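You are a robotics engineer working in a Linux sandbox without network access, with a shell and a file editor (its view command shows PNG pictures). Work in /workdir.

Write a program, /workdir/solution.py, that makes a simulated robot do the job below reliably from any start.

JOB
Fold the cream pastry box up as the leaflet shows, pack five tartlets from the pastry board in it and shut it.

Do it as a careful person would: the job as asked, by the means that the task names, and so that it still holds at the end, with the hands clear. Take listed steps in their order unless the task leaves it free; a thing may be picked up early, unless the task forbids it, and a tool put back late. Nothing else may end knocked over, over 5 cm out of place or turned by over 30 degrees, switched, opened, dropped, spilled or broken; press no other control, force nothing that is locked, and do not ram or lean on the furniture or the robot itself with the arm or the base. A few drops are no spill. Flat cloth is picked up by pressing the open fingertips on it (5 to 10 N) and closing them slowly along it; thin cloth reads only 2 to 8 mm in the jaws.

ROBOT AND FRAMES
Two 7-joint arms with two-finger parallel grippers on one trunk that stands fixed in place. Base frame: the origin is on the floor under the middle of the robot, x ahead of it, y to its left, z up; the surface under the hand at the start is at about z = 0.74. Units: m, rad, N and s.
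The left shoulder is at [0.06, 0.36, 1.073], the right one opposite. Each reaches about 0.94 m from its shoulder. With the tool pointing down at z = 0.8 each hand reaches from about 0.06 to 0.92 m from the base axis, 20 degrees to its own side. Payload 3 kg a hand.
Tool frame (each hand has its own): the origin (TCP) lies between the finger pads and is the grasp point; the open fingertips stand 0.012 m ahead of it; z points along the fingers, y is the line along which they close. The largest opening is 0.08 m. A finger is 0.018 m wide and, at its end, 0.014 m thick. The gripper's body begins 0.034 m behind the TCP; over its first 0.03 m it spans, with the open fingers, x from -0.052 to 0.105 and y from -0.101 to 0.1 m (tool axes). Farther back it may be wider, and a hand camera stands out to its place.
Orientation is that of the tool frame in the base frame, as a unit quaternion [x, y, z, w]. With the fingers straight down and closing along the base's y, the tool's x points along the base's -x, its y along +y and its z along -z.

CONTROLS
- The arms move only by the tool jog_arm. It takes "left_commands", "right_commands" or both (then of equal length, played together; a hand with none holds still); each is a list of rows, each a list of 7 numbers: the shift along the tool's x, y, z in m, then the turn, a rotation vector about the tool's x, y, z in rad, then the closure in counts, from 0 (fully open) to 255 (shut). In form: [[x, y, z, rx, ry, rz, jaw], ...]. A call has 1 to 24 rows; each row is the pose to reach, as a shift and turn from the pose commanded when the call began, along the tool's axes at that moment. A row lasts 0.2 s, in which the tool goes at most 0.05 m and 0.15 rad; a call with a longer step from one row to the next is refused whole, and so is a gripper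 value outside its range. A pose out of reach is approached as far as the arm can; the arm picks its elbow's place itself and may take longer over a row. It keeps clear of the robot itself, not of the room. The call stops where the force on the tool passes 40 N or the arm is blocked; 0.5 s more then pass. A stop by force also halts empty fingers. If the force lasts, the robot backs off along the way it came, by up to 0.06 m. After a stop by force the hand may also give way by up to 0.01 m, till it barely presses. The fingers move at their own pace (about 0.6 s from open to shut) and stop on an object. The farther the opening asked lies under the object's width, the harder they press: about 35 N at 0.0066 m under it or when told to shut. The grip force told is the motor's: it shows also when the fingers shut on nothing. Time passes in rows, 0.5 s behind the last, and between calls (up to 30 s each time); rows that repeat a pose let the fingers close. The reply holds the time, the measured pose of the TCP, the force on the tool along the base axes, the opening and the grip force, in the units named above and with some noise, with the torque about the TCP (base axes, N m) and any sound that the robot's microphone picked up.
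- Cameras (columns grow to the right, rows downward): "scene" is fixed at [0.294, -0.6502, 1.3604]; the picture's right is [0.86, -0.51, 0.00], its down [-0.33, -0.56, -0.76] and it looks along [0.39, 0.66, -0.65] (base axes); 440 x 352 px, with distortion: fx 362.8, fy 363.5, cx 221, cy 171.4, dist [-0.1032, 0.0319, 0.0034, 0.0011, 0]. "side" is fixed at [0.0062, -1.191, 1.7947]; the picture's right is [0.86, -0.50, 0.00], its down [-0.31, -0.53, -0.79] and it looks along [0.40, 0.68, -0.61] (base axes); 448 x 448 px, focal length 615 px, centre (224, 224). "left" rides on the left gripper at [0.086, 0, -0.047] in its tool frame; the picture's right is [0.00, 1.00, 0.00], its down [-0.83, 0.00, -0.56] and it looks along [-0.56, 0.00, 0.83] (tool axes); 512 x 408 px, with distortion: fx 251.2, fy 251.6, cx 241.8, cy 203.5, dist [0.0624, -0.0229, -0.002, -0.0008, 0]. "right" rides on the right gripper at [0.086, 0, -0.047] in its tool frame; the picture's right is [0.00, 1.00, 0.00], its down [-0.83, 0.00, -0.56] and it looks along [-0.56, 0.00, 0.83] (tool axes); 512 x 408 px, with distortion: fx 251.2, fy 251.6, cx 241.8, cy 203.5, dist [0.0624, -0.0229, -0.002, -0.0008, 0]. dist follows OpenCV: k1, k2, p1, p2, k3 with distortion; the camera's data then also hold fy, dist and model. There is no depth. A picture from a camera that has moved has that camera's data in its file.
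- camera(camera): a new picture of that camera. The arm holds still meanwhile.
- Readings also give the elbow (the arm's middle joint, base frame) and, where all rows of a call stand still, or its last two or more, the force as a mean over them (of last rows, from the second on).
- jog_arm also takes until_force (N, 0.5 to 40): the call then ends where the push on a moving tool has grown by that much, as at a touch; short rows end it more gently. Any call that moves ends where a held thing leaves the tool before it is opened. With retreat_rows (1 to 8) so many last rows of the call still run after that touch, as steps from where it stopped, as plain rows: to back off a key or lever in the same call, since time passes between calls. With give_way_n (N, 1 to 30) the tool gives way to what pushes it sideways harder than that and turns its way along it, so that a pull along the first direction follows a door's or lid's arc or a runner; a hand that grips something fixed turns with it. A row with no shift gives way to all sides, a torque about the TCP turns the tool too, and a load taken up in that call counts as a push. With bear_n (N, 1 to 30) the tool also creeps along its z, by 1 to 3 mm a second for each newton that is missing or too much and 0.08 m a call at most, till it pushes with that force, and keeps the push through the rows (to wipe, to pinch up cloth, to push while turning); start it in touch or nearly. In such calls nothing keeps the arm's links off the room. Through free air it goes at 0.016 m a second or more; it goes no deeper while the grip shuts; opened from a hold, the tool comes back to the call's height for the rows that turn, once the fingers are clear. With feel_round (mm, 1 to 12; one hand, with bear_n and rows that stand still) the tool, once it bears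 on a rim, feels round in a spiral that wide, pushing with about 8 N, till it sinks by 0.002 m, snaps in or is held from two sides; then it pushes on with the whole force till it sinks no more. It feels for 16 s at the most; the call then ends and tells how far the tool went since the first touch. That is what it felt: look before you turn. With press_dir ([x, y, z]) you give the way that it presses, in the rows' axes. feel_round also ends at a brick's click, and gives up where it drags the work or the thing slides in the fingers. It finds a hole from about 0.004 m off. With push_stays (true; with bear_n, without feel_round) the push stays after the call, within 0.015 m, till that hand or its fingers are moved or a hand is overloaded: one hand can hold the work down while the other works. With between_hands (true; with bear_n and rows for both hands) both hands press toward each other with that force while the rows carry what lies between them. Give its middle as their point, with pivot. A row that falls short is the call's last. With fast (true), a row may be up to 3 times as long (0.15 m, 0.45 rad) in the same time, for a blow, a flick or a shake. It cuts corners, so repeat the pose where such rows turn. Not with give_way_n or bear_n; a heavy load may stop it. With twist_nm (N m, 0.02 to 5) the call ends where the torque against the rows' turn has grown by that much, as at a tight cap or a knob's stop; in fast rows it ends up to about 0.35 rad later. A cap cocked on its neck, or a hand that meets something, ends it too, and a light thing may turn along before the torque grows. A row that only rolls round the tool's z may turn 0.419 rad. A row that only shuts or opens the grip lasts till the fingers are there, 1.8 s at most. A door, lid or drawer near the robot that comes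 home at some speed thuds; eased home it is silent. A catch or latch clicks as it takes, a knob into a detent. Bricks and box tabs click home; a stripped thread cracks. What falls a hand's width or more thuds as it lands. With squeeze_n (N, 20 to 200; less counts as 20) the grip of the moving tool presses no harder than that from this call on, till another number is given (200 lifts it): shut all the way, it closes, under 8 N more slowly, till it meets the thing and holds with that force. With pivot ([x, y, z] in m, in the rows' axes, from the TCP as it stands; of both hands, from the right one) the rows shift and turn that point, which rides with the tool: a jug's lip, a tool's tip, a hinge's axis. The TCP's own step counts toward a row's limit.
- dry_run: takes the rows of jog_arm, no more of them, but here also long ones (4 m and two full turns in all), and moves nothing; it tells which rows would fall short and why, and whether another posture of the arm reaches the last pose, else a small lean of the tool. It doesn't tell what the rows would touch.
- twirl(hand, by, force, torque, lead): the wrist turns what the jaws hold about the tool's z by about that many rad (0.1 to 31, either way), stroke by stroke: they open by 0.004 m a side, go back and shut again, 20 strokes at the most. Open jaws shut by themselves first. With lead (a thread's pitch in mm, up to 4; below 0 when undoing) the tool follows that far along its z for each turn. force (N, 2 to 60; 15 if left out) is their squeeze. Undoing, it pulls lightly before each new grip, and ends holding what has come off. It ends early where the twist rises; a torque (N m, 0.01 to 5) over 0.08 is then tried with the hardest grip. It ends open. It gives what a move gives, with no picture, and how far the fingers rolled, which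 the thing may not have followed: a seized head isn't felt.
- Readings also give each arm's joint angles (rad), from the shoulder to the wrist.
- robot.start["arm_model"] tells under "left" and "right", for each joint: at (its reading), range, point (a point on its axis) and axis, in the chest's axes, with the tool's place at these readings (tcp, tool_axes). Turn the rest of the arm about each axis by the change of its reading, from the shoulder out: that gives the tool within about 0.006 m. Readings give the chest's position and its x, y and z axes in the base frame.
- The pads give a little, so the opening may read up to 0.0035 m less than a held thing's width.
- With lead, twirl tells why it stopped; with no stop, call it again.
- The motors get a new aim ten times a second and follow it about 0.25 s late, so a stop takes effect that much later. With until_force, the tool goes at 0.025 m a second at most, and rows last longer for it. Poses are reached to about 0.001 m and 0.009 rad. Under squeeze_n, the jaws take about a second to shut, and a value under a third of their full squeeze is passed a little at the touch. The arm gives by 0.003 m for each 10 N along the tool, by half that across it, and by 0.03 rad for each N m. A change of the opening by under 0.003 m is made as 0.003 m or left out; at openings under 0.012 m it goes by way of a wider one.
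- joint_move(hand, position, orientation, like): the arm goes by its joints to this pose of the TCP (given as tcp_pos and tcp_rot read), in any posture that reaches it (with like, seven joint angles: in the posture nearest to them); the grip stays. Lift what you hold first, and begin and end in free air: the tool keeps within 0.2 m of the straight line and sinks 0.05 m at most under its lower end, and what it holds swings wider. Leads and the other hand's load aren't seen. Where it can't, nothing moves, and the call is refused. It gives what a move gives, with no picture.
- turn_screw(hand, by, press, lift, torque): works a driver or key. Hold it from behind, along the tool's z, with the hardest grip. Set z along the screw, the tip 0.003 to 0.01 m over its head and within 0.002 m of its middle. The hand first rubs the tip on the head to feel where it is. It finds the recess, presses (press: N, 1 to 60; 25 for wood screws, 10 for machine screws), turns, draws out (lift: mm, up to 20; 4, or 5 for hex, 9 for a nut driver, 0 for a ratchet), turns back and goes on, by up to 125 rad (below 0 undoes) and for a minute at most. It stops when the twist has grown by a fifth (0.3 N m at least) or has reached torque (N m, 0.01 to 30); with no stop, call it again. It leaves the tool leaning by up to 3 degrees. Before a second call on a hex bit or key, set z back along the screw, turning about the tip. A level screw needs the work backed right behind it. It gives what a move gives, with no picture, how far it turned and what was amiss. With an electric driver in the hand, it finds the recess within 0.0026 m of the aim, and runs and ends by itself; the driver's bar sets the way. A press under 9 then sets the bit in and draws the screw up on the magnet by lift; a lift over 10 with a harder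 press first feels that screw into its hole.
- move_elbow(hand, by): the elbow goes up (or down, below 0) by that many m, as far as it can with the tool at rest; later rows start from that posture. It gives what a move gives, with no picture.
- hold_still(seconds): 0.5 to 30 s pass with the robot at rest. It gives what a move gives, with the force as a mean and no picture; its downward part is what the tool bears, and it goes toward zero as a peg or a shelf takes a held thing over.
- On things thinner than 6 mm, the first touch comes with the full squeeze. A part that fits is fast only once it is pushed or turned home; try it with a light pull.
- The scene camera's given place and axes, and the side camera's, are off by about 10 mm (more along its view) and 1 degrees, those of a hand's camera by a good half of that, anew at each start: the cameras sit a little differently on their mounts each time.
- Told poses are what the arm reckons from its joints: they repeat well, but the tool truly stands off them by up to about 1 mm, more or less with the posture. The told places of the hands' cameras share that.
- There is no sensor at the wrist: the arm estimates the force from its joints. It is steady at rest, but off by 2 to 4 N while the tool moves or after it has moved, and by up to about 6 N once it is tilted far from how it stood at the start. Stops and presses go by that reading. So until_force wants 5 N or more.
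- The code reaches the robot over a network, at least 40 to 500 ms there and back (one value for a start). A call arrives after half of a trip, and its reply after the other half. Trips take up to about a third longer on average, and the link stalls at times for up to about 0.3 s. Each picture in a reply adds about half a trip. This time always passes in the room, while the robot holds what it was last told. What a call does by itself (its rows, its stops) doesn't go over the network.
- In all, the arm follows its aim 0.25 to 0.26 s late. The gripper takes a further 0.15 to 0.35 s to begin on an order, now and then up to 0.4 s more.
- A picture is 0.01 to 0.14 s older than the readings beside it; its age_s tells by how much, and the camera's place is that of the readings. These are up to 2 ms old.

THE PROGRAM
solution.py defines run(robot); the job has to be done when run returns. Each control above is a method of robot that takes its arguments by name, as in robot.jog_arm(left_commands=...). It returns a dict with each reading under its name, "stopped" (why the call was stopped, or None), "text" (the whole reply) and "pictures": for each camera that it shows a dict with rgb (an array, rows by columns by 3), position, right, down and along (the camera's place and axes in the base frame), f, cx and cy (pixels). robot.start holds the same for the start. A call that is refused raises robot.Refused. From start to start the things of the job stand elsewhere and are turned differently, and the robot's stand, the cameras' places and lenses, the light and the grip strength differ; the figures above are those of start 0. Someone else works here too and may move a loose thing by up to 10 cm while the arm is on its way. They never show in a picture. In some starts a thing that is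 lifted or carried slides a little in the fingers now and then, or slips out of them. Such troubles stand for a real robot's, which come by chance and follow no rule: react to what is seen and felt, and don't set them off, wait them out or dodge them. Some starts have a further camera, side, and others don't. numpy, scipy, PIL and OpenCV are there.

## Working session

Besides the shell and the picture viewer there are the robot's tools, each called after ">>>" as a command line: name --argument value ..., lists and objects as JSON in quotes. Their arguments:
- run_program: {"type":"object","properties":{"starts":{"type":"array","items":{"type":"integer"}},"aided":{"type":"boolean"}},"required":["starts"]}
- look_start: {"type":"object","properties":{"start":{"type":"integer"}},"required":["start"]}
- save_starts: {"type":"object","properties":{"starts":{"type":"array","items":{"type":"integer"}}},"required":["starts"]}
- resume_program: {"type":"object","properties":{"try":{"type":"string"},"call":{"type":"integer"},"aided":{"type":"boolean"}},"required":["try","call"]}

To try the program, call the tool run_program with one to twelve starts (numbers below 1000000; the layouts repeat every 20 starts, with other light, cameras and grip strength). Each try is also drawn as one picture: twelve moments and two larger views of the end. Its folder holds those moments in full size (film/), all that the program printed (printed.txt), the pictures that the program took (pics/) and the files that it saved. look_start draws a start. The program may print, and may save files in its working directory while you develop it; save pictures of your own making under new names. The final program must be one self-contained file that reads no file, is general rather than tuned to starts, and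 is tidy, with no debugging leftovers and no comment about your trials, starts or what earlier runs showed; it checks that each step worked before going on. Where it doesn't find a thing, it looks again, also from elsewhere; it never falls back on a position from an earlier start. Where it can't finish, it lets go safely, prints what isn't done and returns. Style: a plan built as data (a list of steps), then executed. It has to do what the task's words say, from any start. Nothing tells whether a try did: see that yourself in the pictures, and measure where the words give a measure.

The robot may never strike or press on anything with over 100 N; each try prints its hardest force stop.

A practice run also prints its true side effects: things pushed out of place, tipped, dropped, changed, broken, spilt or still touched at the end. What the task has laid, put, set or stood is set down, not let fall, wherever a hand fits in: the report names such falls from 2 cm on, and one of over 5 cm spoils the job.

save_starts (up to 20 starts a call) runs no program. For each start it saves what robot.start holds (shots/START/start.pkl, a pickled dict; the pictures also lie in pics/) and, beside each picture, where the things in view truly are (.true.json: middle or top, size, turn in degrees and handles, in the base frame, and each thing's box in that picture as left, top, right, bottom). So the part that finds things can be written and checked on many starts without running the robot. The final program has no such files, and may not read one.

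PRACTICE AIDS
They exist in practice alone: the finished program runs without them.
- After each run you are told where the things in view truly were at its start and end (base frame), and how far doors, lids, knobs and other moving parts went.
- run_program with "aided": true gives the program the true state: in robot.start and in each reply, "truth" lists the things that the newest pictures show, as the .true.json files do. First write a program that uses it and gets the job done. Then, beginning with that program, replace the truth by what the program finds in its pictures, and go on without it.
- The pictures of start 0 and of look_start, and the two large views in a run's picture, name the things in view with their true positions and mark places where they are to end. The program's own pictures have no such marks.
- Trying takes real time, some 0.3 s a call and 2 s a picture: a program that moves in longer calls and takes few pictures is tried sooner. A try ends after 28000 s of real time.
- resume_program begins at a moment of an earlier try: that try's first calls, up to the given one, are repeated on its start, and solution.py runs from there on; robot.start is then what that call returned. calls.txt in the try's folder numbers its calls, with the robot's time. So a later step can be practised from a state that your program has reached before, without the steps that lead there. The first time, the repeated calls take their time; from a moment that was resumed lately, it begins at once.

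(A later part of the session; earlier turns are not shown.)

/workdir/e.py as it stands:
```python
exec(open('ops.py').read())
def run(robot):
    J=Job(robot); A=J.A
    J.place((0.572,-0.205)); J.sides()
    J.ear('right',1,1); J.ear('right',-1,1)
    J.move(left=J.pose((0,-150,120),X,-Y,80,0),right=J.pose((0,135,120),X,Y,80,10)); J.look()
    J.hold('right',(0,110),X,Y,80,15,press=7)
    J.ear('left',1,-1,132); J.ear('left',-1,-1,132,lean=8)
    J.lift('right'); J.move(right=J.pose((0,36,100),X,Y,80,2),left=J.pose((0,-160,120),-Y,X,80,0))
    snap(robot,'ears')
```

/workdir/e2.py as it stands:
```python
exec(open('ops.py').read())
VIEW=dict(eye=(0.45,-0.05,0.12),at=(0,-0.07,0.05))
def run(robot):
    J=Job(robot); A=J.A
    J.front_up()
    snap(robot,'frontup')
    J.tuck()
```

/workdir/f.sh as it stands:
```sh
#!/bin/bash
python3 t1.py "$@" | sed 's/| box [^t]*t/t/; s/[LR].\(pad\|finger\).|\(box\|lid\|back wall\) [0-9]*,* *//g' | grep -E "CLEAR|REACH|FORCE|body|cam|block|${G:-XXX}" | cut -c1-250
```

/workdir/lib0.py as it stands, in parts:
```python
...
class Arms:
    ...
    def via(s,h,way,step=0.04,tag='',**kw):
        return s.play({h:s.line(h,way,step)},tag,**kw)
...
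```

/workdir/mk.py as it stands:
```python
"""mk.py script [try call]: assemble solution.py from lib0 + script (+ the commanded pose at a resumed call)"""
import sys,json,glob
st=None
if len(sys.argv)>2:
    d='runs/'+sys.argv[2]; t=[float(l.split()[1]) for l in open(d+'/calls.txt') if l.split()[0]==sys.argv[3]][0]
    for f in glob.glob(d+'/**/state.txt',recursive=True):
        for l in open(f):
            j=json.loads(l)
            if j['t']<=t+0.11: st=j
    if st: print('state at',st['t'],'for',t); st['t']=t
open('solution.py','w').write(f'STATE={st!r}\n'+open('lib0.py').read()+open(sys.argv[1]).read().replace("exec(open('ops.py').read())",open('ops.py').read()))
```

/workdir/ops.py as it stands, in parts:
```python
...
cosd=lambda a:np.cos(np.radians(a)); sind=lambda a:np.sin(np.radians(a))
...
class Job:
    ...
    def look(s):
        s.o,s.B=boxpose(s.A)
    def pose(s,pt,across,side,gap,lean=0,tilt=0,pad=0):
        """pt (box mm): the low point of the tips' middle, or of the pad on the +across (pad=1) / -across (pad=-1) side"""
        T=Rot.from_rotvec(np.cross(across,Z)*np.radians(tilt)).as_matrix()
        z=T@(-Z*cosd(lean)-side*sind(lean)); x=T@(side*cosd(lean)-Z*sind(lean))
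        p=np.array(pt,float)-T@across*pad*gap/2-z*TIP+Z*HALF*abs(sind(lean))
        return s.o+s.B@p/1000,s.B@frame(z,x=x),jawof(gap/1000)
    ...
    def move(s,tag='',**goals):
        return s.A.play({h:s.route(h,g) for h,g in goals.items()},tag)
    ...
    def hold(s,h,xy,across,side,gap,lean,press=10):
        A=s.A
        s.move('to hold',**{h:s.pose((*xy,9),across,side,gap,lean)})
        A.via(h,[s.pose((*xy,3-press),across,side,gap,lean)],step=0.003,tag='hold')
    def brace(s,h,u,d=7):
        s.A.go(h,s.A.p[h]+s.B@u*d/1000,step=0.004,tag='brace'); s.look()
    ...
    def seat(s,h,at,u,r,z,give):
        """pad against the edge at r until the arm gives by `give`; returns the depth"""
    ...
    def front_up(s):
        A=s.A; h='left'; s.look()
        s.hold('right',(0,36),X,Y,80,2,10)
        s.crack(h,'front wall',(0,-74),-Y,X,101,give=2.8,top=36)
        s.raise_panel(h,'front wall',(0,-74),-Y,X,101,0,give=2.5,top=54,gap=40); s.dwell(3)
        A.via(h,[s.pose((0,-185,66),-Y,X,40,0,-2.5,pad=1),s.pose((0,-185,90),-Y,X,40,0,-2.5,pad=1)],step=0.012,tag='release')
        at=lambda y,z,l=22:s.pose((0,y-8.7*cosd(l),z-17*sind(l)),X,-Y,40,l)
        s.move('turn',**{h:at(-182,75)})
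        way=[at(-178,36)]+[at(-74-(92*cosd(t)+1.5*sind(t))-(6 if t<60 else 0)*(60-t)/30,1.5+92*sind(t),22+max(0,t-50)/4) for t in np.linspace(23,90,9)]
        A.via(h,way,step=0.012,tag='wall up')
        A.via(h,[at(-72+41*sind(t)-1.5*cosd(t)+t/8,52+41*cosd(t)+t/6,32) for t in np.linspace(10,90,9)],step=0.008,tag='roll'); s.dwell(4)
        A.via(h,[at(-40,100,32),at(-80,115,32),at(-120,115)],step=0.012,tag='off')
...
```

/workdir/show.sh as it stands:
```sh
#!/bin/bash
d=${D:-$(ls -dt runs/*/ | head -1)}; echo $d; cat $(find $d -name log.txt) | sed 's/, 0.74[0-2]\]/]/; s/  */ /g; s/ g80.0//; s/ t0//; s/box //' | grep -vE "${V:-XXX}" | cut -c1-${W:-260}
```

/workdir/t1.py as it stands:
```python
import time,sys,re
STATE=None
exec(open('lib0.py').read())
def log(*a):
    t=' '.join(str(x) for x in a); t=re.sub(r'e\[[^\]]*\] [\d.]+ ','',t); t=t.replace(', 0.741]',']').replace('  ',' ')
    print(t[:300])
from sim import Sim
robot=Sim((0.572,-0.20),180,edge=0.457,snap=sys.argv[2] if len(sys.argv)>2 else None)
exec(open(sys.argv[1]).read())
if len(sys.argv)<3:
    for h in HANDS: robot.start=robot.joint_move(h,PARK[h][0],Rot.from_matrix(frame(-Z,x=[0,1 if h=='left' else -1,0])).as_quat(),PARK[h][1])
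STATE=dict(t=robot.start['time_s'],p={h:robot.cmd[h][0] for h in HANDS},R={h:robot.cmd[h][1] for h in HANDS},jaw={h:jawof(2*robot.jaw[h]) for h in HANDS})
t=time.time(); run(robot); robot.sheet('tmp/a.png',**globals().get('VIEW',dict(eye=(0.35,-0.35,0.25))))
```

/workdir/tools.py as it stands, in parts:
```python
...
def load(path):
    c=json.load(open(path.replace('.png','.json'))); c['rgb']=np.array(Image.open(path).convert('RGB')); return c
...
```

View /workdir/tmp/a.png

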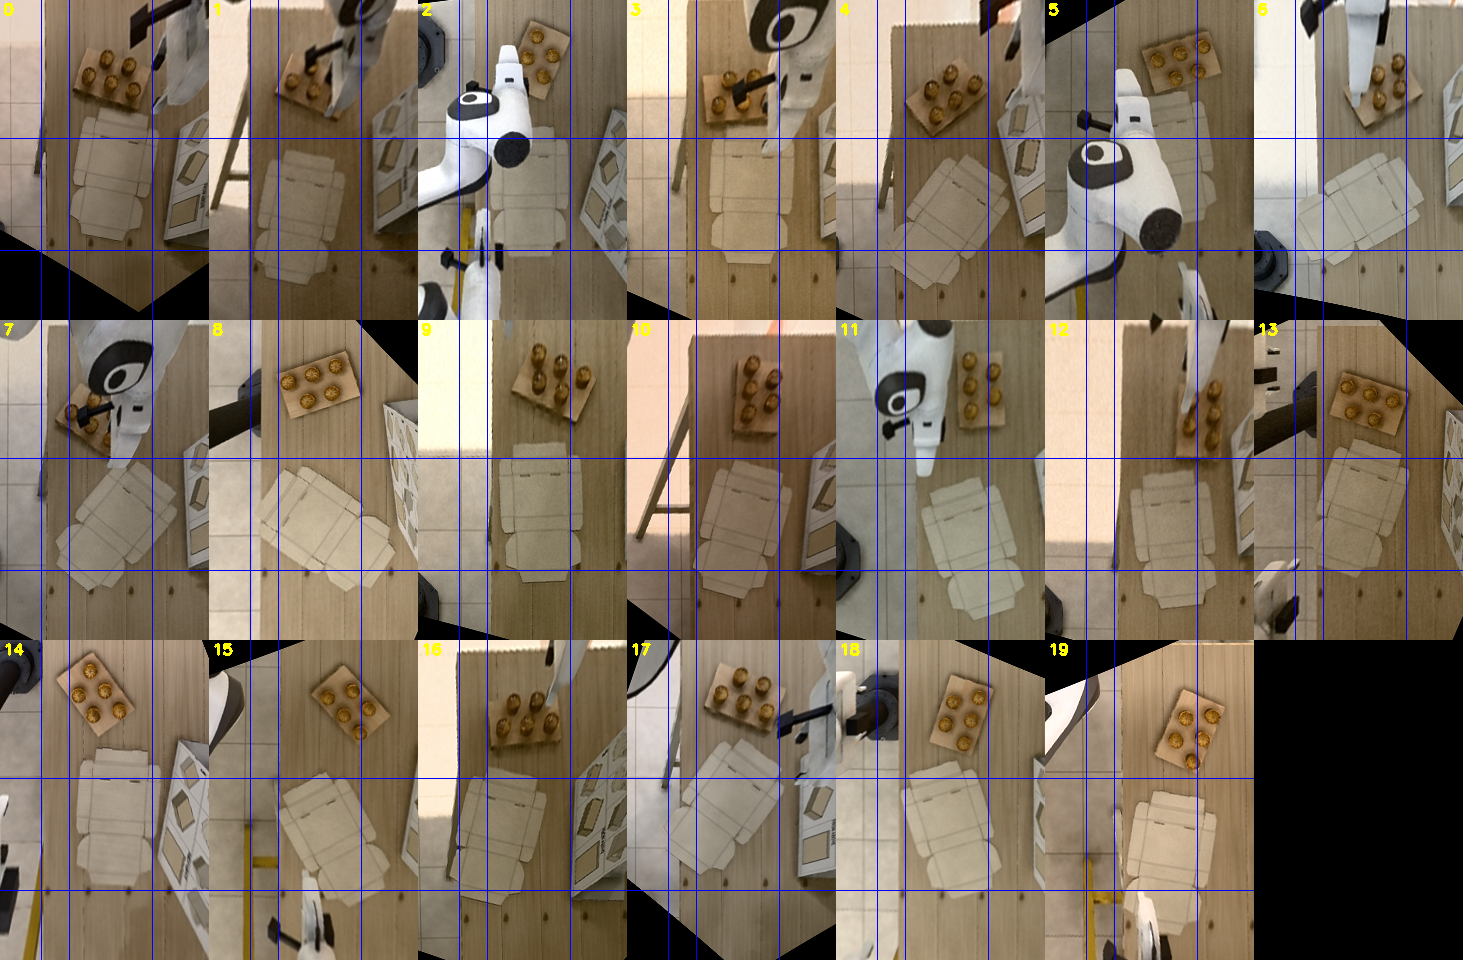

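```bash
cd /workdir && for d in runs/0*; do f=$(find $d -name log.txt); [ -n "$f" ] && grep -H "passed its limit" $f | grep -v 025_ | sed 's/stopped in row/ROW/; s/the force on the tool.*//; s/\/files//; s/log.txt//; s/  */ /g' | cut -c1-200; done; ls runs/024_start0; grep -n "" runs/024_start0/calls.txt | sed -n 18,24p | cut -c1-300; python3 - <<'E'
from tools import *
import glob
ims=[]
for f in sorted(glob.glob('runs/002_start0/pics/*.png')):
    c=load(f); print(f,np.round(c['position'],2),np.round(c['along'],2))
E
```

```text
runs/010_start0/:[90.6] hold l: e[-4.7 -3.2 7.9] 1.0 F[-1.3 1.2 5. ] g0.3 | box [0.672, -0.059, 0.742] 171.0 t0 RS=69 ROW 14 (left hand): 
runs/010_start0/:[127.2] push170 r: e[-8. 8.3 14.2] 4.4 F[-4. -0.4 3.5] g0.0 | box [0.819, -0.093, 0.742] 177.0 t0 RFE=-26 RS=115 ROW 23 (right hand): 
runs/011_start0/:[69.3] hold l: e[-0.6 -2.1 11. ] 0.3 F[ 0.4 -0.7 1.4] g1.2 | box [0.681, -0.062, 0.742] 170.0 t0 RS=71 ROW 8 (left hand): 
runs/012_start0/:[13.9] squeeze 66.0 r: e[-1.1 1. 10.4] 0.8 F[-0.2 0.7 1.4] g77.7 | box [0.64, -0.159, 0.741] 175.0 t0 ROW 3 (right hand): 
runs/012_start0/:[25.9] squeeze 66.0 r: e[-4.2 0.5 10.7] 0.9 F[0. 1.2 1.8] g76.6 | box [0.641, -0.158, 0.742] 175.0 t0 ROW 2 (right hand): 
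runs/012_start0/:[32.7] release r: e[19.4 0.7 -1.5] 19.5 F[1.4 1.5 4. ] g73.7 | box [0.646, -0.157, 0.742] 175.0 t0 ROW 2 (right hand): 
runs/012_start0/:[37.5] squeeze 66.0 r: e[-2.3 0.2 10.4] 1.0 F[-0.1 1. 0.8] g65.8 | box [0.648, -0.157, 0.742] 174.0 t0 ROW 2 (right hand): 
runs/012_start0/:[38.6] tilt 7 g65.4 th14 r: e[-0.8 1.5 4.7] 7.6 F[-0.3 2.3 1.3] g65.8 | box [0.652, -0.156, 0.742] 174.0 t0 RS=1 ROW 3 (right hand): 
runs/015_start0/:[47.5] r: e[135.9 -18. 19.2] 3.2 F[ 0.3 1.1 -0.3] g80.0 | box [0.625, -0.167, 0.742] 173.0 t0 ROW 4 (left hand): 
runs/015_start0/:[50.7] r: e[ 50.1 -10.7 15.4] 5.1 F[0.5 0.5 0.1] g80.0 | box [0.618, -0.167, 0.741] 173.0 t0 ROW 13 (right hand): 
runs/018_start0/:[24.9] swing r: e[-14.5 7.4 0.7] 3.7 F[0.6 1.3 0.4] g80.0 | box [0.599, -0.205, 0.742] 177.0 t0 ROW 2 (right hand): 
runs/024_start0/:[50.3] in r: e[-4.5 0.9 3.4] 0.8 F[0.1 0.6 1.2] g80.0 | box [0.609, -0.206, 0.741] 180.0 t0 ROW 9 (right hand): 
calls.txt
film
film.png
log.txt
printed.txt
solution.py
state.txt
18:18 37.4 s jog_arm
19:19 39.2 s jog_arm
20:20 41.8 s jog_arm
21:21 44.3 s jog_arm
22:22 46.5 s jog_arm
23:23 47.7 s jog_arm
24:24 50.3 s jog_arm
runs/002_start0/pics/000_left.png [0.47 0.37 1.12] [ 0.56 -0.   -0.83]
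runs/002_start0/pics/000_right.png [ 0.5  -0.16  1.06] [ 0.56 -0.   -0.83]
runs/002_start0/pics/000_scene.png [ 0.29 -0.65  1.36] [ 0.39  0.66 -0.65]
runs/002_start0/pics/000_side.png [ 0.01 -1.19  1.79] [ 0.4   0.68 -0.61]
runs/002_start0/pics/002_right.png [ 0.7  -0.12  1.1 ] [ 0.74 -0.   -0.68]
runs/002_start0/pics/004_right.png [ 0.76 -0.06  1.07] [ 0.79 -0.   -0.61]
runs/002_start0/pics/007_right.png [ 0.76 -0.2   1.07] [ 0.79 -0.   -0.61]
runs/002_start0/pics/009_right.png [ 0.71 -0.2   0.98] [ 0.79 -0.   -0.61]
runs/002_start0/pics/011_right.png [ 0.71 -0.06  0.98] [ 0.79 -0.   -0.61]
runs/002_start0/pics/014_right.png [ 0.64 -0.12  1.1 ] [ 0.05 -0.   -1.  ]
runs/002_start0/pics/016_right.png [ 0.64 -0.09  1.06] [ 0.05 -0.   -1.  ]
runs/002_start0/pics/018_right.png [ 0.61 -0.31  1.06] [ 0.05  0.   -1.  ]
```

```bash
cd /workdir
sed -i 's/J.place((0.572,-0.205))/J.place((0.53,-0.205))/' e.py; sed -i 's/Sim((0.572,-0.20),180,edge=0.457,/Sim((0.53,-0.20),180,edge=0.415,/' t1.py
G="arc|push1|ear off" ./f.sh e.py | tail -20; G="arc|roll|wall up|off|over|tuck" ./f.sh e2.py tmp/ears.pkl;  python3 mk.py e.py 018_start0 17
```

```text
[13.0] arc72 r: F[-3.9 -0.1 0.4] g80.3 t0 RS=72 {R.pada|right side 11}
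[23.4] arc25 r: F[13.5 -0.6 2.3] g81.0 t0 LS=25 RS=39 {R.fingerb|table 1, R.padb|left side 14}
[30.4] arc72 r: F[ 4.1 -0.2 1.1] g80.4 t0 LS=73 RS=39 {R.padb|left side 11}
[45.6] push139 r: F[ 5.9 -0.3 5.2] g80.5 t0 LBE=-3 LFE=-2 LS=133 RS=39 WT=1 {L.pada|front wall 12, L.padb|front wall 12, R.padb|left side 8}
[54.9] push139 r: F[-5.9 -0.2 5.2] g80.5 t0 LS=78 RBE=-3 RFE=-2 RS=133 WT=1 {L.pada|front wall 12, L.padb|front wall 12, R.pada|right side 8}
[67.9] ear off r: F[ 0. -0. -0.] g80.0 t0 LS=78 RBE=82 RS=79 WT=1 {R.fingera|right back ear 1, L.pada|front wall 12, L.padb|front wall 12}
[78.1] ear off r: F[-0. -0. -0.] g80.0 t0 LBE=82 LS=79 RBE=81 RS=79 WT=1 {R.fingerb|left back ear 1, L.pada|front wall 12, L.padb|front wall 12}
[92.5] ear off l: F[ 0. 0. -0.] g80.0 t0 LBE=82 LS=79 RBE=81 RFE=79 RS=79 {L.fingerb|right front ear 1, }
[102.6] ear off l: F[-0. 0. -0.] g80.0 t0 LBE=82 LFE=77 LS=79 RBE=81 RFE=79 RS=79 {L.fingera|left front ear 1, L.fingerb|right front ear 0}
[113.4] in l: F[0. 7.7 5.6] g80.7 t0 LBE=82 LFE=77 LS=79 RBE=81 RFE=79 RS=79 CLEAR 7 hand block {L.fingera|table 6, L.pada|inner wall 8}
[116.7] arc36 l: F[0. 5.2 0.8] g80.5 t0 FW=28 IW=7 LBE=82 LFE=77 LS=79 RBE=81 RFE=79 RS=79 WT=8 CLEAR 8 hand block ..3.. CLEAR 4 hand l7 CLEAR 4 hand l7 {L.pada|inner wall 9}
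[126.6] arc54 l: F[0. 4.3 1.7] g40.8 t0 FW=46 IW=7 LBE=82 LFE=77 LS=78 RBE=81 RFE=79 RS=79 WT=8 CLEAR 7 hand l7 CLEAR 3 hand l7 {L.pada|inner wall 7}
[137.5] wall up l: F[0. 2.6 2.2] g40.0 t0 FW=84 IW=6 LBE=82 LFE=88 LS=76 RBE=81 RFE=88 RS=77 WT=7 {L.pada|inner wall 2, L.padb|inner wall 2, L.fingera|inner wall 3, L.fingerb|inner wall 3}
[140.2] roll l: F[0. 8.2 7.2] g40.0 t0 FW=92 IW=20 LBE=82 LFE=107 LS=81 RBE=81 RFE=108 RS=81 WT=56 CLEAR 5 fing block ..3.. CLEAR -3 fing block CLEAR -3 fing block {L.pada|inner wall 6, L.padb|inner wall 6, L
[144.1] off l: F[-0. -0. -0.] g40.0 t0 FW=52 IW=6 LBE=82 LFE=79 LS=78 RBE=81 RFE=79 RS=79 WT=30 CLEAR 4 fing block {L.pada|inner wall 3, L.padb|inner wall 3, L.fingera|inner wall 1, L.fingerb|inner wall 1}
[153.2] to tuck l: F[0. 0. 0.] g10.0 t0 FW=52 IW=6 LBE=82 LFE=79 LS=78 RBE=81 RFE=79 RS=79 WT=30 {}
[156.7] over l: F[0. 3.2 6. ] g49.4 t0 FW=91 IW=26 LBE=82 LFE=104 LS=84 RBE=81 RFE=104 RS=84 WT=60 {L.fingerb|inner wall 9}
[158.2] tuck(-40, 42, -86) l: F[0. 4.8 8.5] g45.1 t0 FW=90 IW=24 LBE=82 LFE=95 LS=89 RBE=81 RFE=94 RS=89 WT=81 {L.fingerb|inner wall 6, L.padb|inner wall 10}
[159.5] tuck(-42, 32, -80) l: F[ 0.  1.8 10.1] g37.7 t0 FW=90 IW=28 LBE=82 LFE=90 LS=90 RBE=81 RFE=90 RS=90 WT=93 {L.padb|inner wall 9, }
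[160.8] tuck(-47, 22, -77) l: F[-0. -1.3 8.8] g30.3 t0 FW=88 IW=48 LBE=82 LFE=90 LS=90 RBE=81 RFE=90 RS=90 WT=94 {L.pada|front wall 2, L.padb|inner wall 9, }
[162.1] tuck(-54, 14, -76) l: F[-0. -0.9 9.7] g23.3 t0 FW=88 IW=65 LBE=82 LFE=90 LS=90 RBE=81 RFE=90 RS=90 WT=93 {L.pada|front wall 13, L.padb|inner wall 8, }
[163.0] tuck(-60, 12, -76) l: F[-0. -3.5 11.6] g19.3 t0 FW=88 IW=73 LBE=82 LFE=90 LS=90 RBE=81 RFE=90 RS=90 WT=92 {L.pada|front wall 9, L.padb|inner wall 12, }
[163.9] tuck(-64, 12, -75.5) l: F[-0. -5. 10.9] g17.0 t0 FW=88 IW=83 LBE=82 LFE=90 LS=90 RBE=81 RFE=90 RS=90 WT=86 {L.pada|front wall 14, L.padb|inner wall 19, }
[164.8] tuck(-66, 12, -75) l: F[-0. -4.5 10.2] g14.9 t0 FW=88 IW=90 LBE=82 LFE=90 LS=89 RBE=81 RFE=90 RS=89 WT=82 {L.pada|front wall 15, L.padb|inner wall 20, }
state at 34.8 for 34.8
```

>>> resume_program --try "018_start0" --call 17 --aided true

```text
start 0: the program ran to its end; ended at 193 s after 58 calls; force stops 0; side effects: none; picture: runs/027_start0/film.png
truly, at the start (base frame, m): cream pastry box middle [0.665, -0.058, 0.741], turned 169.0 degrees; tartlet middle [0.637, 0.191, 0.761], turned -83.0 degrees; cream pastry box inside top [0.665, -0.059, 0.743], turned 169.0 degrees; tartlet middle [0.717, 0.164, 0.761], turned -58.0 degrees; tartlet middle [0.557, 0.217, 0.761], turned -108.0 degrees; tartlet middle [0.702, 0.253, 0.761], turned -8.0 degrees; tartlet middle [0.622, 0.28, 0.761], turned -33.0 degrees; cream pastry box back wall middle [0.646, -0.154, 0.741], turned to -0.0 degrees (shut 90.0, open 0.0); cream pastry box right back ear middle [0.528, -0.131, 0.741], turned to 0.0 degrees (shut 90.0, open 0.0); cream pastry box right lid wing middle [0.52, -0.228, 0.741], turned to 0.0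 degrees (shut 90.0, open 0.0); cream pastry box lid middle [0.629, -0.246, 0.741], turned to 0.0 degrees (shut 90.0, open 0.0); cream pastry box right side middle [0.546, -0.035, 0.741], turned to 0.0 degrees (shut 90.0, open 0.0); cream pastry box lid flap middle [0.612, -0.333, 0.741], turned to 0.0 degrees (shut 90.0, open 0.0); cream pastry box left back ear middle [0.765, -0.176, 0.741], turned to 0.0 degrees (shut 90.0, open 0.0); cream pastry box left lid wing middle [0.736, -0.269, 0.741], turned to 0.0 degrees (shut 90.0, open 0.0); cream pastry box left side middle [0.783, -0.081, 0.741], turned to 0.0 degrees (shut 90.0, open 0.0)
truly, at the end (base frame, m): cream pastry box middle [0.528, -0.203, 0.742], turned -177.0 degrees; tartlet middle [0.637, 0.191, 0.761], turned -83.0 degrees; cream pastry box inside top [0.528, -0.204, 0.743], turned -177.0 degrees; tartlet middle [0.717, 0.164, 0.761], turned -58.0 degrees; tartlet middle [0.557, 0.217, 0.761], turned -108.0 degrees; tartlet middle [0.702, 0.253, 0.761], turned -8.0 degrees; tartlet middle [0.622, 0.28, 0.761], turned -33.0 degrees; cream pastry box right back ear middle [0.457, -0.279, 0.77], turned to 84.7 degrees (shut 90.0, open 0.0); cream pastry box left back ear middle [0.607, -0.274, 0.77], turned to 80.4 degrees (shut 90.0, open 0.0); cream pastry box back wall middle [0.533, -0.301, 0.742], turned to -0.0 degrees (shut 90.0, open 0.0); cream pastry box inner wall middle [0.521, -0.05, 0.742], turned to -0.0 degrees (shut 90.0, open 0.0); cream pastry box wall top middle [0.523, -0.077, 0.742], turned to 0.3 degrees (shut 90.0, open 0.0); cream pastry box right side middle [0.427, -0.207, 0.765], turned to 79.0 degrees (shut 90.0, open 0.0); cream pastry box left side middle [0.63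, -0.198, 0.765], turned to 78.3 degrees (shut 90.0, open 0.0); cream pastry box front wall middle [0.524, -0.104, 0.742], turned to 0.0 degrees (shut 90.0, open 0.0); cream pastry box left front ear middle [0.598, -0.122, 0.771], turned to 76.2 degrees (shut 90.0, open 0.0)
truly, parts that move: cream pastry box back wall turns from 90 (shut) to 0 (open) degrees: -0 at the start, -0 to -0 on the way, -0 at the end; cream pastry box right back ear turns from 90 (shut) to 0 (open) degrees: 0 at the start, -2.1 to 146.8 on the way, 84.7 at the end; cream pastry box right lid wing turns from 90 (shut) to 0 (open) degrees: 0 at the start, 0 to 0 on the way, 0 at the end; cream pastry box lid turns from 90 (shut) to 0 (open) degrees: 0 at the start, 0 to 0.2 on the way, 0.1 at the end; cream pastry box right side turns from 90 (shut) to 0 (open) degrees: 0 at the start, 0 to 136 on the way, 79 at the end; cream pastry box lid flap turns from 90 (shut) to 0 (open) degrees: 0 at the start, 0 to 0 on the way, 0 at the end; cream pastry box left back ear turns from 90 (shut) to 0 (open) degrees: 0 at the start, -2.5 to 140.4 on the way, 80.4 at the end; cream pastry box left lid wing turns from 90 (shut) to 0 (open) degrees: 0 at the start, 0 to 0 on the way, 0 at the end
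```

```bash
cd /workdir && V="to hold|to edge|regrip|to ear|to push|still|lift|place" ./show.sh
```

```text
runs/027_start0/
state restored
[38.5] hold r: e[0. 0.2 4. ] 0.1 F[-0.8 0.6 10.6] | [0.604, -0.206] 179.0 
[42.3] drag r: e[1.8 0.1 4.1] 0.1 F[ 4. -0.7 10.3] g79.5 | [0.527, -0.202] -177.0 
[46.0] r: e[-1. 0.4 0.7] 0.2 F[0.3 1. 1.4] | [0.526, -0.202] -177.0 
[50.2] hold l: e[ 1.4 -1.2 12. ] 0.3 F[-5.8 3.9 22.4] | [0.526, -0.202] -177.0 
[51.3] brace l: e[ 6.6 -0.6 12.1] 0.6 F[ 4.9 3.9 20.6] g79.8 | [0.526, -0.202] -177.0 
[56.8] in r: e[-3.8 0.4 -0.9] 0.1 F[-12.1 -1.5 2.1] | [0.525, -0.202] -177.0 
[57.6] in+ r: e[-5. 0.3 -0.9] 0.3 F[-12.8 -1.2 2.7] | [0.525, -0.202] -177.0 
[59.9] arc72 r: e[-2.1 0.5 -1.1] 0.4 F[-4.4 -0.7 0.8] | [0.526, -0.202] -177.0 RS=71
[65.3] release r: e[-0.4 0.3 -0.4] 0.4 F[1.3 0.2 3. ] | [0.526, -0.202] -177.0 RS=38
[66.6] brace l: e[-0.4 -2. 11.9] 0.4 F[-7.9 7.3 24.2] | [0.528, -0.203] -177.0 RS=38
[71.4] in r: e[4.4 0.2 3.2] 0.9 F[13.2 0.2 4.6] | [0.528, -0.203] -177.0 RS=38
[73.6] arc25 r: e[ 3.6 -1.3 2.1] 0.9 F[11.7 -1.2 2. ] | [0.527, -0.204] -178.0 LS=26 RS=38
[76.5] release r: e[-0.9 0.3 1. ] 0.4 F[-0.6 0.6 1.4] | [0.527, -0.204] -178.0 LS=9 RS=38
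[79.5] in r: e[3.8 0.4 2.8] 0.9 F[13.1 2.5 3.1] | [0.527, -0.204] -178.0 LS=12 RS=38
[81.8] arc72 r: e[0.4 0.2 1.6] 0.6 F[3.9 1.4 1.8] | [0.527, -0.204] -178.0 LS=74 RS=38
[87.2] release r: e[-1.2 0.6 1.1] 0.4 F[-0.8 0.9 -1. ] | [0.527, -0.204] -178.0 LS=40 RS=38
[88.8] r: e[-0.9 1.1 0.8] 0.4 F[0.5 1.5 1. ] | [0.527, -0.204] -178.0 LS=40 RS=38
[94.3] hold l: e[ 1.5 -0.3 10. ] 0.1 F[-3.8 5.3 20.8] | [0.528, -0.202] -178.0 LS=40 RS=38
[101.5] push139 r: e[ 1.2 -0.7 1. ] 0.6 F[3.4 0.9 5.8] | [0.528, -0.203] -178.0 LFE=-1 LS=135 RS=38
[110.0] off r: e[-1.3 0. 0.1] 0.1 F[0.9 0.2 0.7] | [0.528, -0.203] -178.0 LBE=-1 LFE=-1 LS=80 RS=38
[117.6] push139 r: e[-1.8 -0.1 1.1] 0.2 F[-4.2 0.5 3.7] | [0.529, -0.203] -177.0 LFE=-1 LS=80 RFE=-1 RS=135
[126.0] off r: e[-1.1 0.1 -0. ] 0.4 F[0.1 1.4 0.7] | [0.529, -0.203] -177.0 LFE=-1 LS=80 RBE=-1 RFE=-1 RS=79
[133.4] ear sweep r: e[-0.4 0.1 0.4] 0.3 F[-0.9 -0.6 4.3] | [0.529, -0.203] -177.0 LBE=-1 LFE=-1 RBE=147 RFE=-1 RS=83
[141.2] ear off r: e[0.1 0.4 0.6] 0.5 F[-0.2 0.1 0.4] | [0.529, -0.203] -177.0 LBE=-1 LFE=-1 RBE=85 RFE=-1
[148.3] ear sweep r: e[-0.1 0.3 0.5] 0.5 F[-0.9 -1. 0.8] | [0.529, -0.203] -177.0 LBE=140 LFE=-1 LS=77 RBE=85 RFE=-1
[155.4] ear off r: e[-0. 0.3 0.8] 0.5 F[0.7 1.2 1.7] | [0.529, -0.203] -177.0 LBE=80 LFE=-1 RBE=85 RFE=-1
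[157.4] l: e[ 0.7 -0.1 0.8] 0.2 F[-0.3 -0.3 -0.6] r: e[0.1 0.6 0.1] 0.4 F[-1.2 2. 1. ] g80.0 | [0.528, -0.203] -177.0 LBE=80 LFE=-1 RBE=85 RFE=-1
[160.5] hold r: e[1. 0.1 6.9] 0.4 F[-4.3 -1.9 20.9] | [0.528, -0.203] -177.0 LBE=80 RBE=85
[167.3] ear sweep l: e[0.9 0.6 0.8] 0.1 F[0.3 1.7 2.5] | [0.528, -0.203] -177.0 LBE=80 RBE=85 RFE=136 RS=82
[174.3] ear off l: e[0.9 0.3 1. ] 0.1 F[0. 1.3 0.2] | [0.528, -0.203] -177.0 LBE=80 LFE=-1 RBE=85 RFE=79
[181.6] ear sweep l: e[1. 0.4 0.5] 0.2 F[-0.6 0.6 0.4] | [0.528, -0.203] -177.0 LBE=80 LFE=132 LS=80 RBE=85 RFE=80
[188.6] ear off l: e[1. 0.6 1.2] 0.3 F[-1.2 2.1 -0.8] | [0.528, -0.203] -177.0 LBE=80 LFE=76 RBE=85 RFE=68
[193.3] r: e[-0.5 0.5 0.1] 0.1 F[-0.7 0.7 0.8] l: e[1.1 0.1 0.2] 0.5 F[-2.2 -0.3 0.7] g80.0 | [0.528, -0.203] -177.0 LBE=80 LFE=76 LS=78 RBE=85 RS=79
```

```bash
cd /workdir
python3 - <<'E'
s=open('ops.py').read()
s=s.replace("s.hold('right',(0,36),X,Y,80,2,10)","s.hold('right',(0,44),X,Y,80,2,10); s.brace('right',-Y,4)")
s=s.replace("at(-72+41*sind(t)-1.5*cosd(t)+t/8,52+41*cosd(t)+t/6,32)","at(-72+38*sind(t)-1.5*cosd(t)+t/10,52+41*cosd(t)+t/6,32)")
open('ops.py','w').write(s)
E
G="arc|roll|wall up|off|over|tuck" ./f.sh e2.py tmp/ears.pkl | cut -c1-200 | head -8;  python3 mk.py e2.py 027_start0 58
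```

```text
[117.6] arc36 l: F[0. 6.1 1.5] g80.5 t0 FW=28 IW=8 LBE=82 LFE=77 LS=79 RBE=81 RFE=79 RS=79 WT=9 {L.pada|inner wall 11}
[127.5] arc54 l: F[0. 4.5 2. ] g40.9 t0 FW=46 IW=7 LBE=82 LFE=77 LS=78 RBE=81 RFE=79 RS=79 WT=8 {L.pada|inner wall 7}
[138.4] wall up l: F[0. 2.6 2.2] g40.0 t0 FW=84 IW=6 LBE=82 LFE=88 LS=76 RBE=81 RFE=88 RS=77 WT=7 {L.pada|inner wall 2, L.padb|inner wall 2, L.fingera|inner wall 3, L.fingerb|inner wall 3}
[140.9] roll l: F[0. 6.4 8.2] g40.0 t0 FW=92 IW=13 LBE=82 LFE=108 LS=81 RBE=81 RFE=108 RS=81 WT=59 CLEAR 8 fing block {L.pada|inner wall 7, L.padb|inner wall 6, L.fingera|inner wall 4, L.fingerb|inner
[144.8] off l: F[-0. -0. -0.] g40.0 t0 FW=52 IW=2 LBE=82 LFE=79 LS=78 RBE=81 RFE=79 RS=79 WT=32 {L.pada|inner wall 3, L.padb|inner wall 3, L.fingera|inner wall 2, L.fingerb|inner wall 2}
[153.7] to tuck l: F[0. 0. 0.] g10.0 t0 FW=52 IW=2 LBE=82 LFE=79 LS=78 RBE=81 RFE=79 RS=79 WT=32 {}
[157.2] over l: F[0. 3.4 6.3] g49.3 t0 FW=91 IW=23 LBE=82 LFE=106 LS=84 RBE=81 RFE=105 RS=84 WT=62 {L.fingerb|inner wall 10}
[158.7] tuck(-40, 42, -86) l: F[0. 4.9 8.5] g45.0 t0 FW=90 IW=21 LBE=82 LFE=95 LS=89 RBE=81 RFE=90 RS=90 WT=83 {L.fingerb|inner wall 6, L.padb|inner wall 10}
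state at 141.2 for 141.2
```

>>> resume_program --try "027_start0" --call 58 --aided true

```text
start 0: the program ran to its end; ended at 189 s after 20 calls; force stops 0; side effects: tart box is still touched; picture: runs/028_start0/film.png
truly, at the start (base frame, m): cream pastry box middle [0.665, -0.058, 0.741], turned 169.0 degrees; tartlet middle [0.637, 0.191, 0.761], turned -83.0 degrees; cream pastry box inside top [0.665, -0.059, 0.743], turned 169.0 degrees; tartlet middle [0.717, 0.164, 0.761], turned -58.0 degrees; tartlet middle [0.557, 0.217, 0.761], turned -108.0 degrees; tartlet middle [0.702, 0.253, 0.761], turned -8.0 degrees; tartlet middle [0.622, 0.28, 0.761], turned -33.0 degrees; cream pastry box back wall middle [0.646, -0.154, 0.741], turned to -0.0 degrees (shut 90.0, open 0.0); cream pastry box right back ear middle [0.528, -0.131, 0.741], turned to 0.0 degrees (shut 90.0, open 0.0); cream pastry box right lid wing middle [0.52, -0.228, 0.741], turned to 0.0 degrees (shut 90.0, open 0.0); cream pastry box lid middle [0.629, -0.246, 0.741], turned to 0.0 degrees (shut 90.0, open 0.0); cream pastry box right side middle [0.546, -0.035, 0.741], turned to 0.0 degrees (shut 90.0, open 0.0); cream pastry box lid flap middle [0.612, -0.333, 0.741], turned to 0.0 degrees (shut 90.0, open 0.0); cream pastry box left back ear middle [0.765, -0.176, 0.741], turned to 0.0 degrees (shut 90.0, open 0.0); cream pastry box left lid wing middle [0.736, -0.269, 0.741], turned to 0.0 degrees (shut 90.0, open 0.0); cream pastry box left side middle [0.783, -0.081, 0.741], turned to 0.0 degrees (shut 90.0, open 0.0)
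truly, at the end (base frame, m): cream pastry box middle [0.53, -0.199, 0.741], turned -177.0 degrees; tartlet middle [0.637, 0.191, 0.761], turned -83.0 degrees; cream pastry box inside top [0.53, -0.201, 0.743], turned -177.0 degrees; tartlet middle [0.717, 0.164, 0.761], turned -58.0 degrees; tartlet middle [0.557, 0.217, 0.761], turned -108.0 degrees; tartlet middle [0.702, 0.253, 0.761], turned -8.0 degrees; tartlet middle [0.622, 0.28, 0.761], turned -33.0 degrees; cream pastry box inner wall middle [0.522, -0.047, 0.742], turned to -0.5 degrees (shut 90.0, open 0.0); cream pastry box wall top middle [0.524, -0.074, 0.742], turned to -0.8 degrees (shut 90.0, open 0.0); cream pastry box front wall middle [0.525, -0.101, 0.742], turned to 0.6 degrees (shut 90.0, open 0.0); cream pastry box back wall middle [0.535, -0.297, 0.742], turned to 0.0 degrees (shut 90.0, open 0.0); cream pastry box right back ear middle [0.459, -0.276, 0.77], turned to 84.7 degrees (shut 90.0, open 0.0); cream pastry box left front ear middle [0.626, -0.094, 0.765], turned to -1.2 degrees (shut 90.0, open 0.0); cream pastry box left side middle [0.631, -0.194, 0.765], turned to 79.5 degrees (shut 90.0, open 0.0); cream pastry box right side middle [0.429, -0.204, 0.765], turned to 79.6 degrees (shut 90.0, open 0.0); cream pastry box right front ear middle [0.424, -0.104, 0.765], turned to -1.2 degrees (shut 90.0, open 0.0)
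truly, parts that move: cream pastry box back wall turns from 90 (shut) to 0 (open) degrees: -0 at the start, -0 to -0 on the way, 0 at the end; cream pastry box right back ear turns from 90 (shut) to 0 (open) degrees: 0 at the start, -2.1 to 146.8 on the way, 84.7 at the end; cream pastry box right lid wing turns from 90 (shut) to 0 (open) degrees: 0 at the start, 0 to 0 on the way, 0 at the end; cream pastry box lid turns from 90 (shut) to 0 (open) degrees: 0 at the start, 0 to 0 on the way, -0 at the end; cream pastry box right side turns from 90 (shut) to 0 (open) degrees: 0 at the start, 0 to 136 on the way, 79.6 at the end; cream pastry box lid flap turns from 90 (shut) to 0 (open) degrees: 0 at the start, 0 to 0 on the way, 0 at the end; cream pastry box left back ear turns from 90 (shut) to 0 (open) degrees: 0 at the start, -2.5 to 0 on the way, -1.2 at the end; cream pastry box left lid wing turns from 90 (shut) to 0 (open) degrees: 0 at the start, 0 to 0 on the way, 0 at the end
```

```bash
cd /workdir && V="to hold|to edge|regrip|to ear|to push|still|lift|place" ./show.sh
```

```text
runs/028_start0/
state restored
[144.9] hold r: e[0.4 0.4 9.7] 0.7 F[-5.9 -3.3 29.3] | [0.529, -0.203] -177.0 LFE=-1 LS=80 RBE=85 RFE=-1 RS=80
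[145.7] brace r: e[ 0.6 -3.5 9.7] 1.0 F[ -6.8 -11.6 30.7] | [0.529, -0.203] -177.0 LFE=-1 LS=80 RBE=85 RFE=-1 RS=80
[152.0] in l: e[0.7 3.8 3. ] 0.8 F[-2.6 11.5 9.2] | [0.53, -0.201] -177.0 LFE=-1 LS=80 RBE=85 RFE=-1 RS=80
[152.8] in+ l: e[0.8 1.8 3.1] 0.7 F[-1.5 7.5 8.4] | [0.53, -0.201] -177.0 LFE=-1 LS=80 RBE=85 RFE=-1 RS=80
[156.3] arc36 l: e[ 0.1 -0. 0.4] 0.1 F[0.9 0.2 0.1] | [0.53, -0.201] -177.0 LFE=-1 LS=80 RBE=85 RFE=-1 RS=80
[158.5] release l: e[0.2 0.4 0.5] 0.1 F[-0.4 0.2 0. ] | [0.53, -0.201] -177.0 LFE=-1 LS=80 RBE=85 RFE=-1 RS=80
[160.5] in l: e[0.9 3.6 3.6] 0.8 F[-3.8 11.4 9.5] | [0.53, -0.201] -177.0 LFE=-1 LS=80 RBE=85 RFE=-1 RS=80
[164.0] arc36 l: e[0.2 0.1 0.5] 0.1 F[-1.9 1.4 -1.8] | [0.53, -0.2] -177.0 FW=1 LFE=-1 LS=80 RBE=85 RFE=-1 RS=80 WT=-1
[166.2] release l: e[ 0.5 -0.5 0.6] 0.1 F[-0.2 0.3 -0.6] | [0.53, -0.2] -177.0 FW=1 LFE=-1 LS=80 RBE=85 RFE=-1 RS=80 WT=-1
[168.2] in l: e[0.2 3. 1.1] 0.6 F[-2.1 9.9 3.4] | [0.53, -0.2] -177.0 FW=1 LFE=-1 LS=80 RBE=85 RFE=-1 RS=80 WT=-1
[171.7] arc36 l: e[0. 0.4 0.4] 0.1 F[-0.9 4. -0.2] | [0.53, -0.2] -177.0 FW=1 LFE=-1 LS=80 RBE=85 RFE=-1 RS=80 WT=-1
[173.9] release l: e[0.4 0.1 0.8] 0.1 F[-0.7 1.9 0.1] | [0.53, -0.2] -177.0 FW=1 LFE=-1 LS=80 RBE=85 RFE=-1 RS=80 WT=-1
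[175.9] in l: e[1. 3.5 3. ] 0.8 F[-1.6 9.3 7.6] | [0.53, -0.2] -177.0 LFE=-1 LS=80 RBE=85 RFE=-1 RS=80
[179.4] arc36 l: e[ 0.1 -0.2 0.5] 0.2 F[-1.7 1.3 -0.7] | [0.53, -0.2] -177.0 FW=1 LFE=-1 LS=80 RBE=85 RFE=-1 RS=80 WT=-1
[181.6] release l: e[0.4 0.2 0.3] 0.2 F[-0.1 -0.7 -0.2] | [0.53, -0.199] -177.0 FW=1 LFE=-1 LS=80 RBE=85 RFE=-1 RS=80 WT=-1
[183.6] in l: e[0.9 3. 3.1] 0.8 F[-2.4 10.6 8.1] | [0.53, -0.199] -177.0 LFE=-1 LS=80 RBE=85 RFE=-1 RS=80
[187.1] arc36 l: e[0.5 0.2 1. ] 0.2 F[0. 0.5 0.2] | [0.53, -0.199] -177.0 LFE=-1 LS=80 RBE=85 RFE=-1 RS=80 WT=-1
[189.3] release l: e[0.6 0.4 0.3] 0.1 F[0.3 1. 1. ] | [0.53, -0.199] -177.0 LFE=-1 LS=80 RBE=85 RFE=-1 RS=80 WT=-1
```

```bash
cd /workdir && tail -1 runs/027_start0/calls.txt; N=$(tail -1 runs/027_start0/calls.txt | cut -d' ' -f1)
cat > x.py <<'E'
exec(open('ops.py').read())
def run(robot):
    J=Job(robot); A=J.A; h='left'
    J.hold('right',(0,44),X,Y,80,2,9); J.brace('right',-Y,4)
    u=-Y; L=101
    for x,lean,tilt,give,z,v in ((0,0,-2.5,3,-1,1),(0,0,-2.5,3,-1,4),(0,0,-2.5,4.5,-1,1),(0,0,-2.5,1.8,-1,1),(0,0,-5,3,-1,1),(0,0,-8,3,-1,1),(0,10,-2.5,3,-1,1),(0,20,-2.5,3,-1,1),(0,0,-2.5,3,1.2,1),(50,0,-2.5,3,-1,1),(0,0,-2.5,3,-1,2.5)):
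        J.look(); hinge=np.array([x,-74-(3 if x else 0),0.])
        at=lambda r,z:J.pose(hinge+u*r+Z*z,u,X,80,lean,tilt,pad=1)
        if A.p[h][2]>0.79: J.move('to edge',left=at(L+8,8))
        else: A.via(h,[at(L+8,8)],tag='to edge')
        d,e=J.seat(h,at,u,L,z,give)
        A.via(h,[at(L-d,z-1-e[2]),at(L-d-1,12-e[2])],step=v/1000,tag=f'TRY x{x} lean{lean} tilt{tilt} give{give} z{z} v{v}')
        A.via(h,[at(L+6,10),at(L+8,8)],step=0.01,tag='release')
E
python3 mk.py x.py 027_start0 $N
```

```text
75 193.3 s jog_arm
state at 193.3 for 193.3
```

>>> resume_program --try "027_start0" --call 75 --aided true

```text
start 0: the program ran to its end; ended at 287 s after 52 calls; force stops 0; side effects: tart box is still touched; picture: runs/029_start0/film.png
truly, at the start (base frame, m): cream pastry box middle [0.665, -0.058, 0.741], turned 169.0 degrees; tartlet middle [0.637, 0.191, 0.761], turned -83.0 degrees; cream pastry box inside top [0.665, -0.059, 0.743], turned 169.0 degrees; tartlet middle [0.717, 0.164, 0.761], turned -58.0 degrees; tartlet middle [0.557, 0.217, 0.761], turned -108.0 degrees; tartlet middle [0.702, 0.253, 0.761], turned -8.0 degrees; tartlet middle [0.622, 0.28, 0.761], turned -33.0 degrees; cream pastry box back wall middle [0.646, -0.154, 0.741], turned to -0.0 degrees (shut 90.0, open 0.0); cream pastry box right back ear middle [0.528, -0.131, 0.741], turned to 0.0 degrees (shut 90.0, open 0.0); cream pastry box right lid wing middle [0.52, -0.228, 0.741], turned to 0.0 degrees (shut 90.0, open 0.0); cream pastry box lid middle [0.629, -0.246, 0.741], turned to 0.0 degrees (shut 90.0, open 0.0); cream pastry box right side middle [0.546, -0.035, 0.741], turned to 0.0 degrees (shut 90.0, open 0.0); cream pastry box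 lid flap middle [0.612, -0.333, 0.741], turned to 0.0 degrees (shut 90.0, open 0.0); cream pastry box left back ear middle [0.765, -0.176, 0.741], turned to 0.0 degrees (shut 90.0, open 0.0); cream pastry box left lid wing middle [0.736, -0.269, 0.741], turned to 0.0 degrees (shut 90.0, open 0.0); cream pastry box left side middle [0.783, -0.081, 0.741], turned to 0.0 degrees (shut 90.0, open 0.0)
truly, at the end (base frame, m): cream pastry box middle [0.525, -0.2, 0.741], turned -175.0 degrees; cream pastry box inside top [0.525, -0.201, 0.743], turned -175.0 degrees; cream pastry box inner wall middle [0.511, -0.048, 0.743], turned to 1.3 degrees (shut 90.0, open 0.0); cream pastry box wall top middle [0.513, -0.074, 0.742], turned to 1.1 degrees (shut 90.0, open 0.0); cream pastry box front wall middle [0.516, -0.102, 0.742], turned to 0.4 degrees (shut 90.0, open 0.0); cream pastry box back wall middle [0.535, -0.297, 0.742], turned to 0.0 degrees (shut 90.0, open 0.0); cream pastry box left back ear middle [0.607, -0.267, 0.77], turned to 80.4 degrees (shut 90.0, open 0.0); cream pastry box right back ear middle [0.457, -0.28, 0.771], turned to 84.7 degrees (shut 90.0, open 0.0); cream pastry box right front ear middle [0.442, -0.123, 0.77], turned to 63.3 degrees (shut 90.0, open 0.0); cream pastry box left front ear middle [0.591, -0.115, 0.771], turned to 76.1 degrees (shut 90.0, open 0.0); cream pastry box left side middle [0.626, -0.19, 0.765], turned to 78.2 degrees (shut 90.0, open 0.0); cream pastry box right side middle [0.424, -0.209, 0.765], turned to 78.0 degrees (shut 90.0, open 0.0); cream pastry box lid middle [0.543, -0.39, 0.742], turned to -0.0 degrees (shut 90.0, open 0.0); cream pastry box left lid wing middle [0.653, -0.383, 0.742], turned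 to 0.0 degrees (shut 90.0, open 0.0); cream pastry box right lid wing middle [0.434, -0.403, 0.742], turned to 0.0 degrees (shut 90.0, open 0.0); cream pastry box lid flap middle [0.552, -0.478, 0.742], turned to 0.0 degrees (shut 90.0, open 0.0)
truly, parts that move: cream pastry box back wall turns from 90 (shut) to 0 (open) degrees: -0 at the start, -0 to -0 on the way, 0 at the end; cream pastry box right back ear turns from 90 (shut) to 0 (open) degrees: 0 at the start, 0 to 84.7 on the way, 84.7 at the end; cream pastry box right lid wing turns from 90 (shut) to 0 (open) degrees: 0 at the start, 0 to 0 on the way, 0 at the end; cream pastry box lid turns from 90 (shut) to 0 (open) degrees: 0 at the start, 0 to 0.2 on the way, -0 at the end; cream pastry box right side turns from 90 (shut) to 0 (open) degrees: 0 at the start, 0 to 85.7 on the way, 78 at the end; cream pastry box lid flap turns from 90 (shut) to 0 (open) degrees: 0 at the start, 0 to 0 on the way, 0 at the end; cream pastry box left back ear turns from 90 (shut) to 0 (open) degrees: 0 at the start, -1.2 to 140.4 on the way, 80.4 at the end; cream pastry box left lid wing turns from 90 (shut) to 0 (open) degrees: 0 at the start, 0 to 0 on the way, 0 at the end
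```

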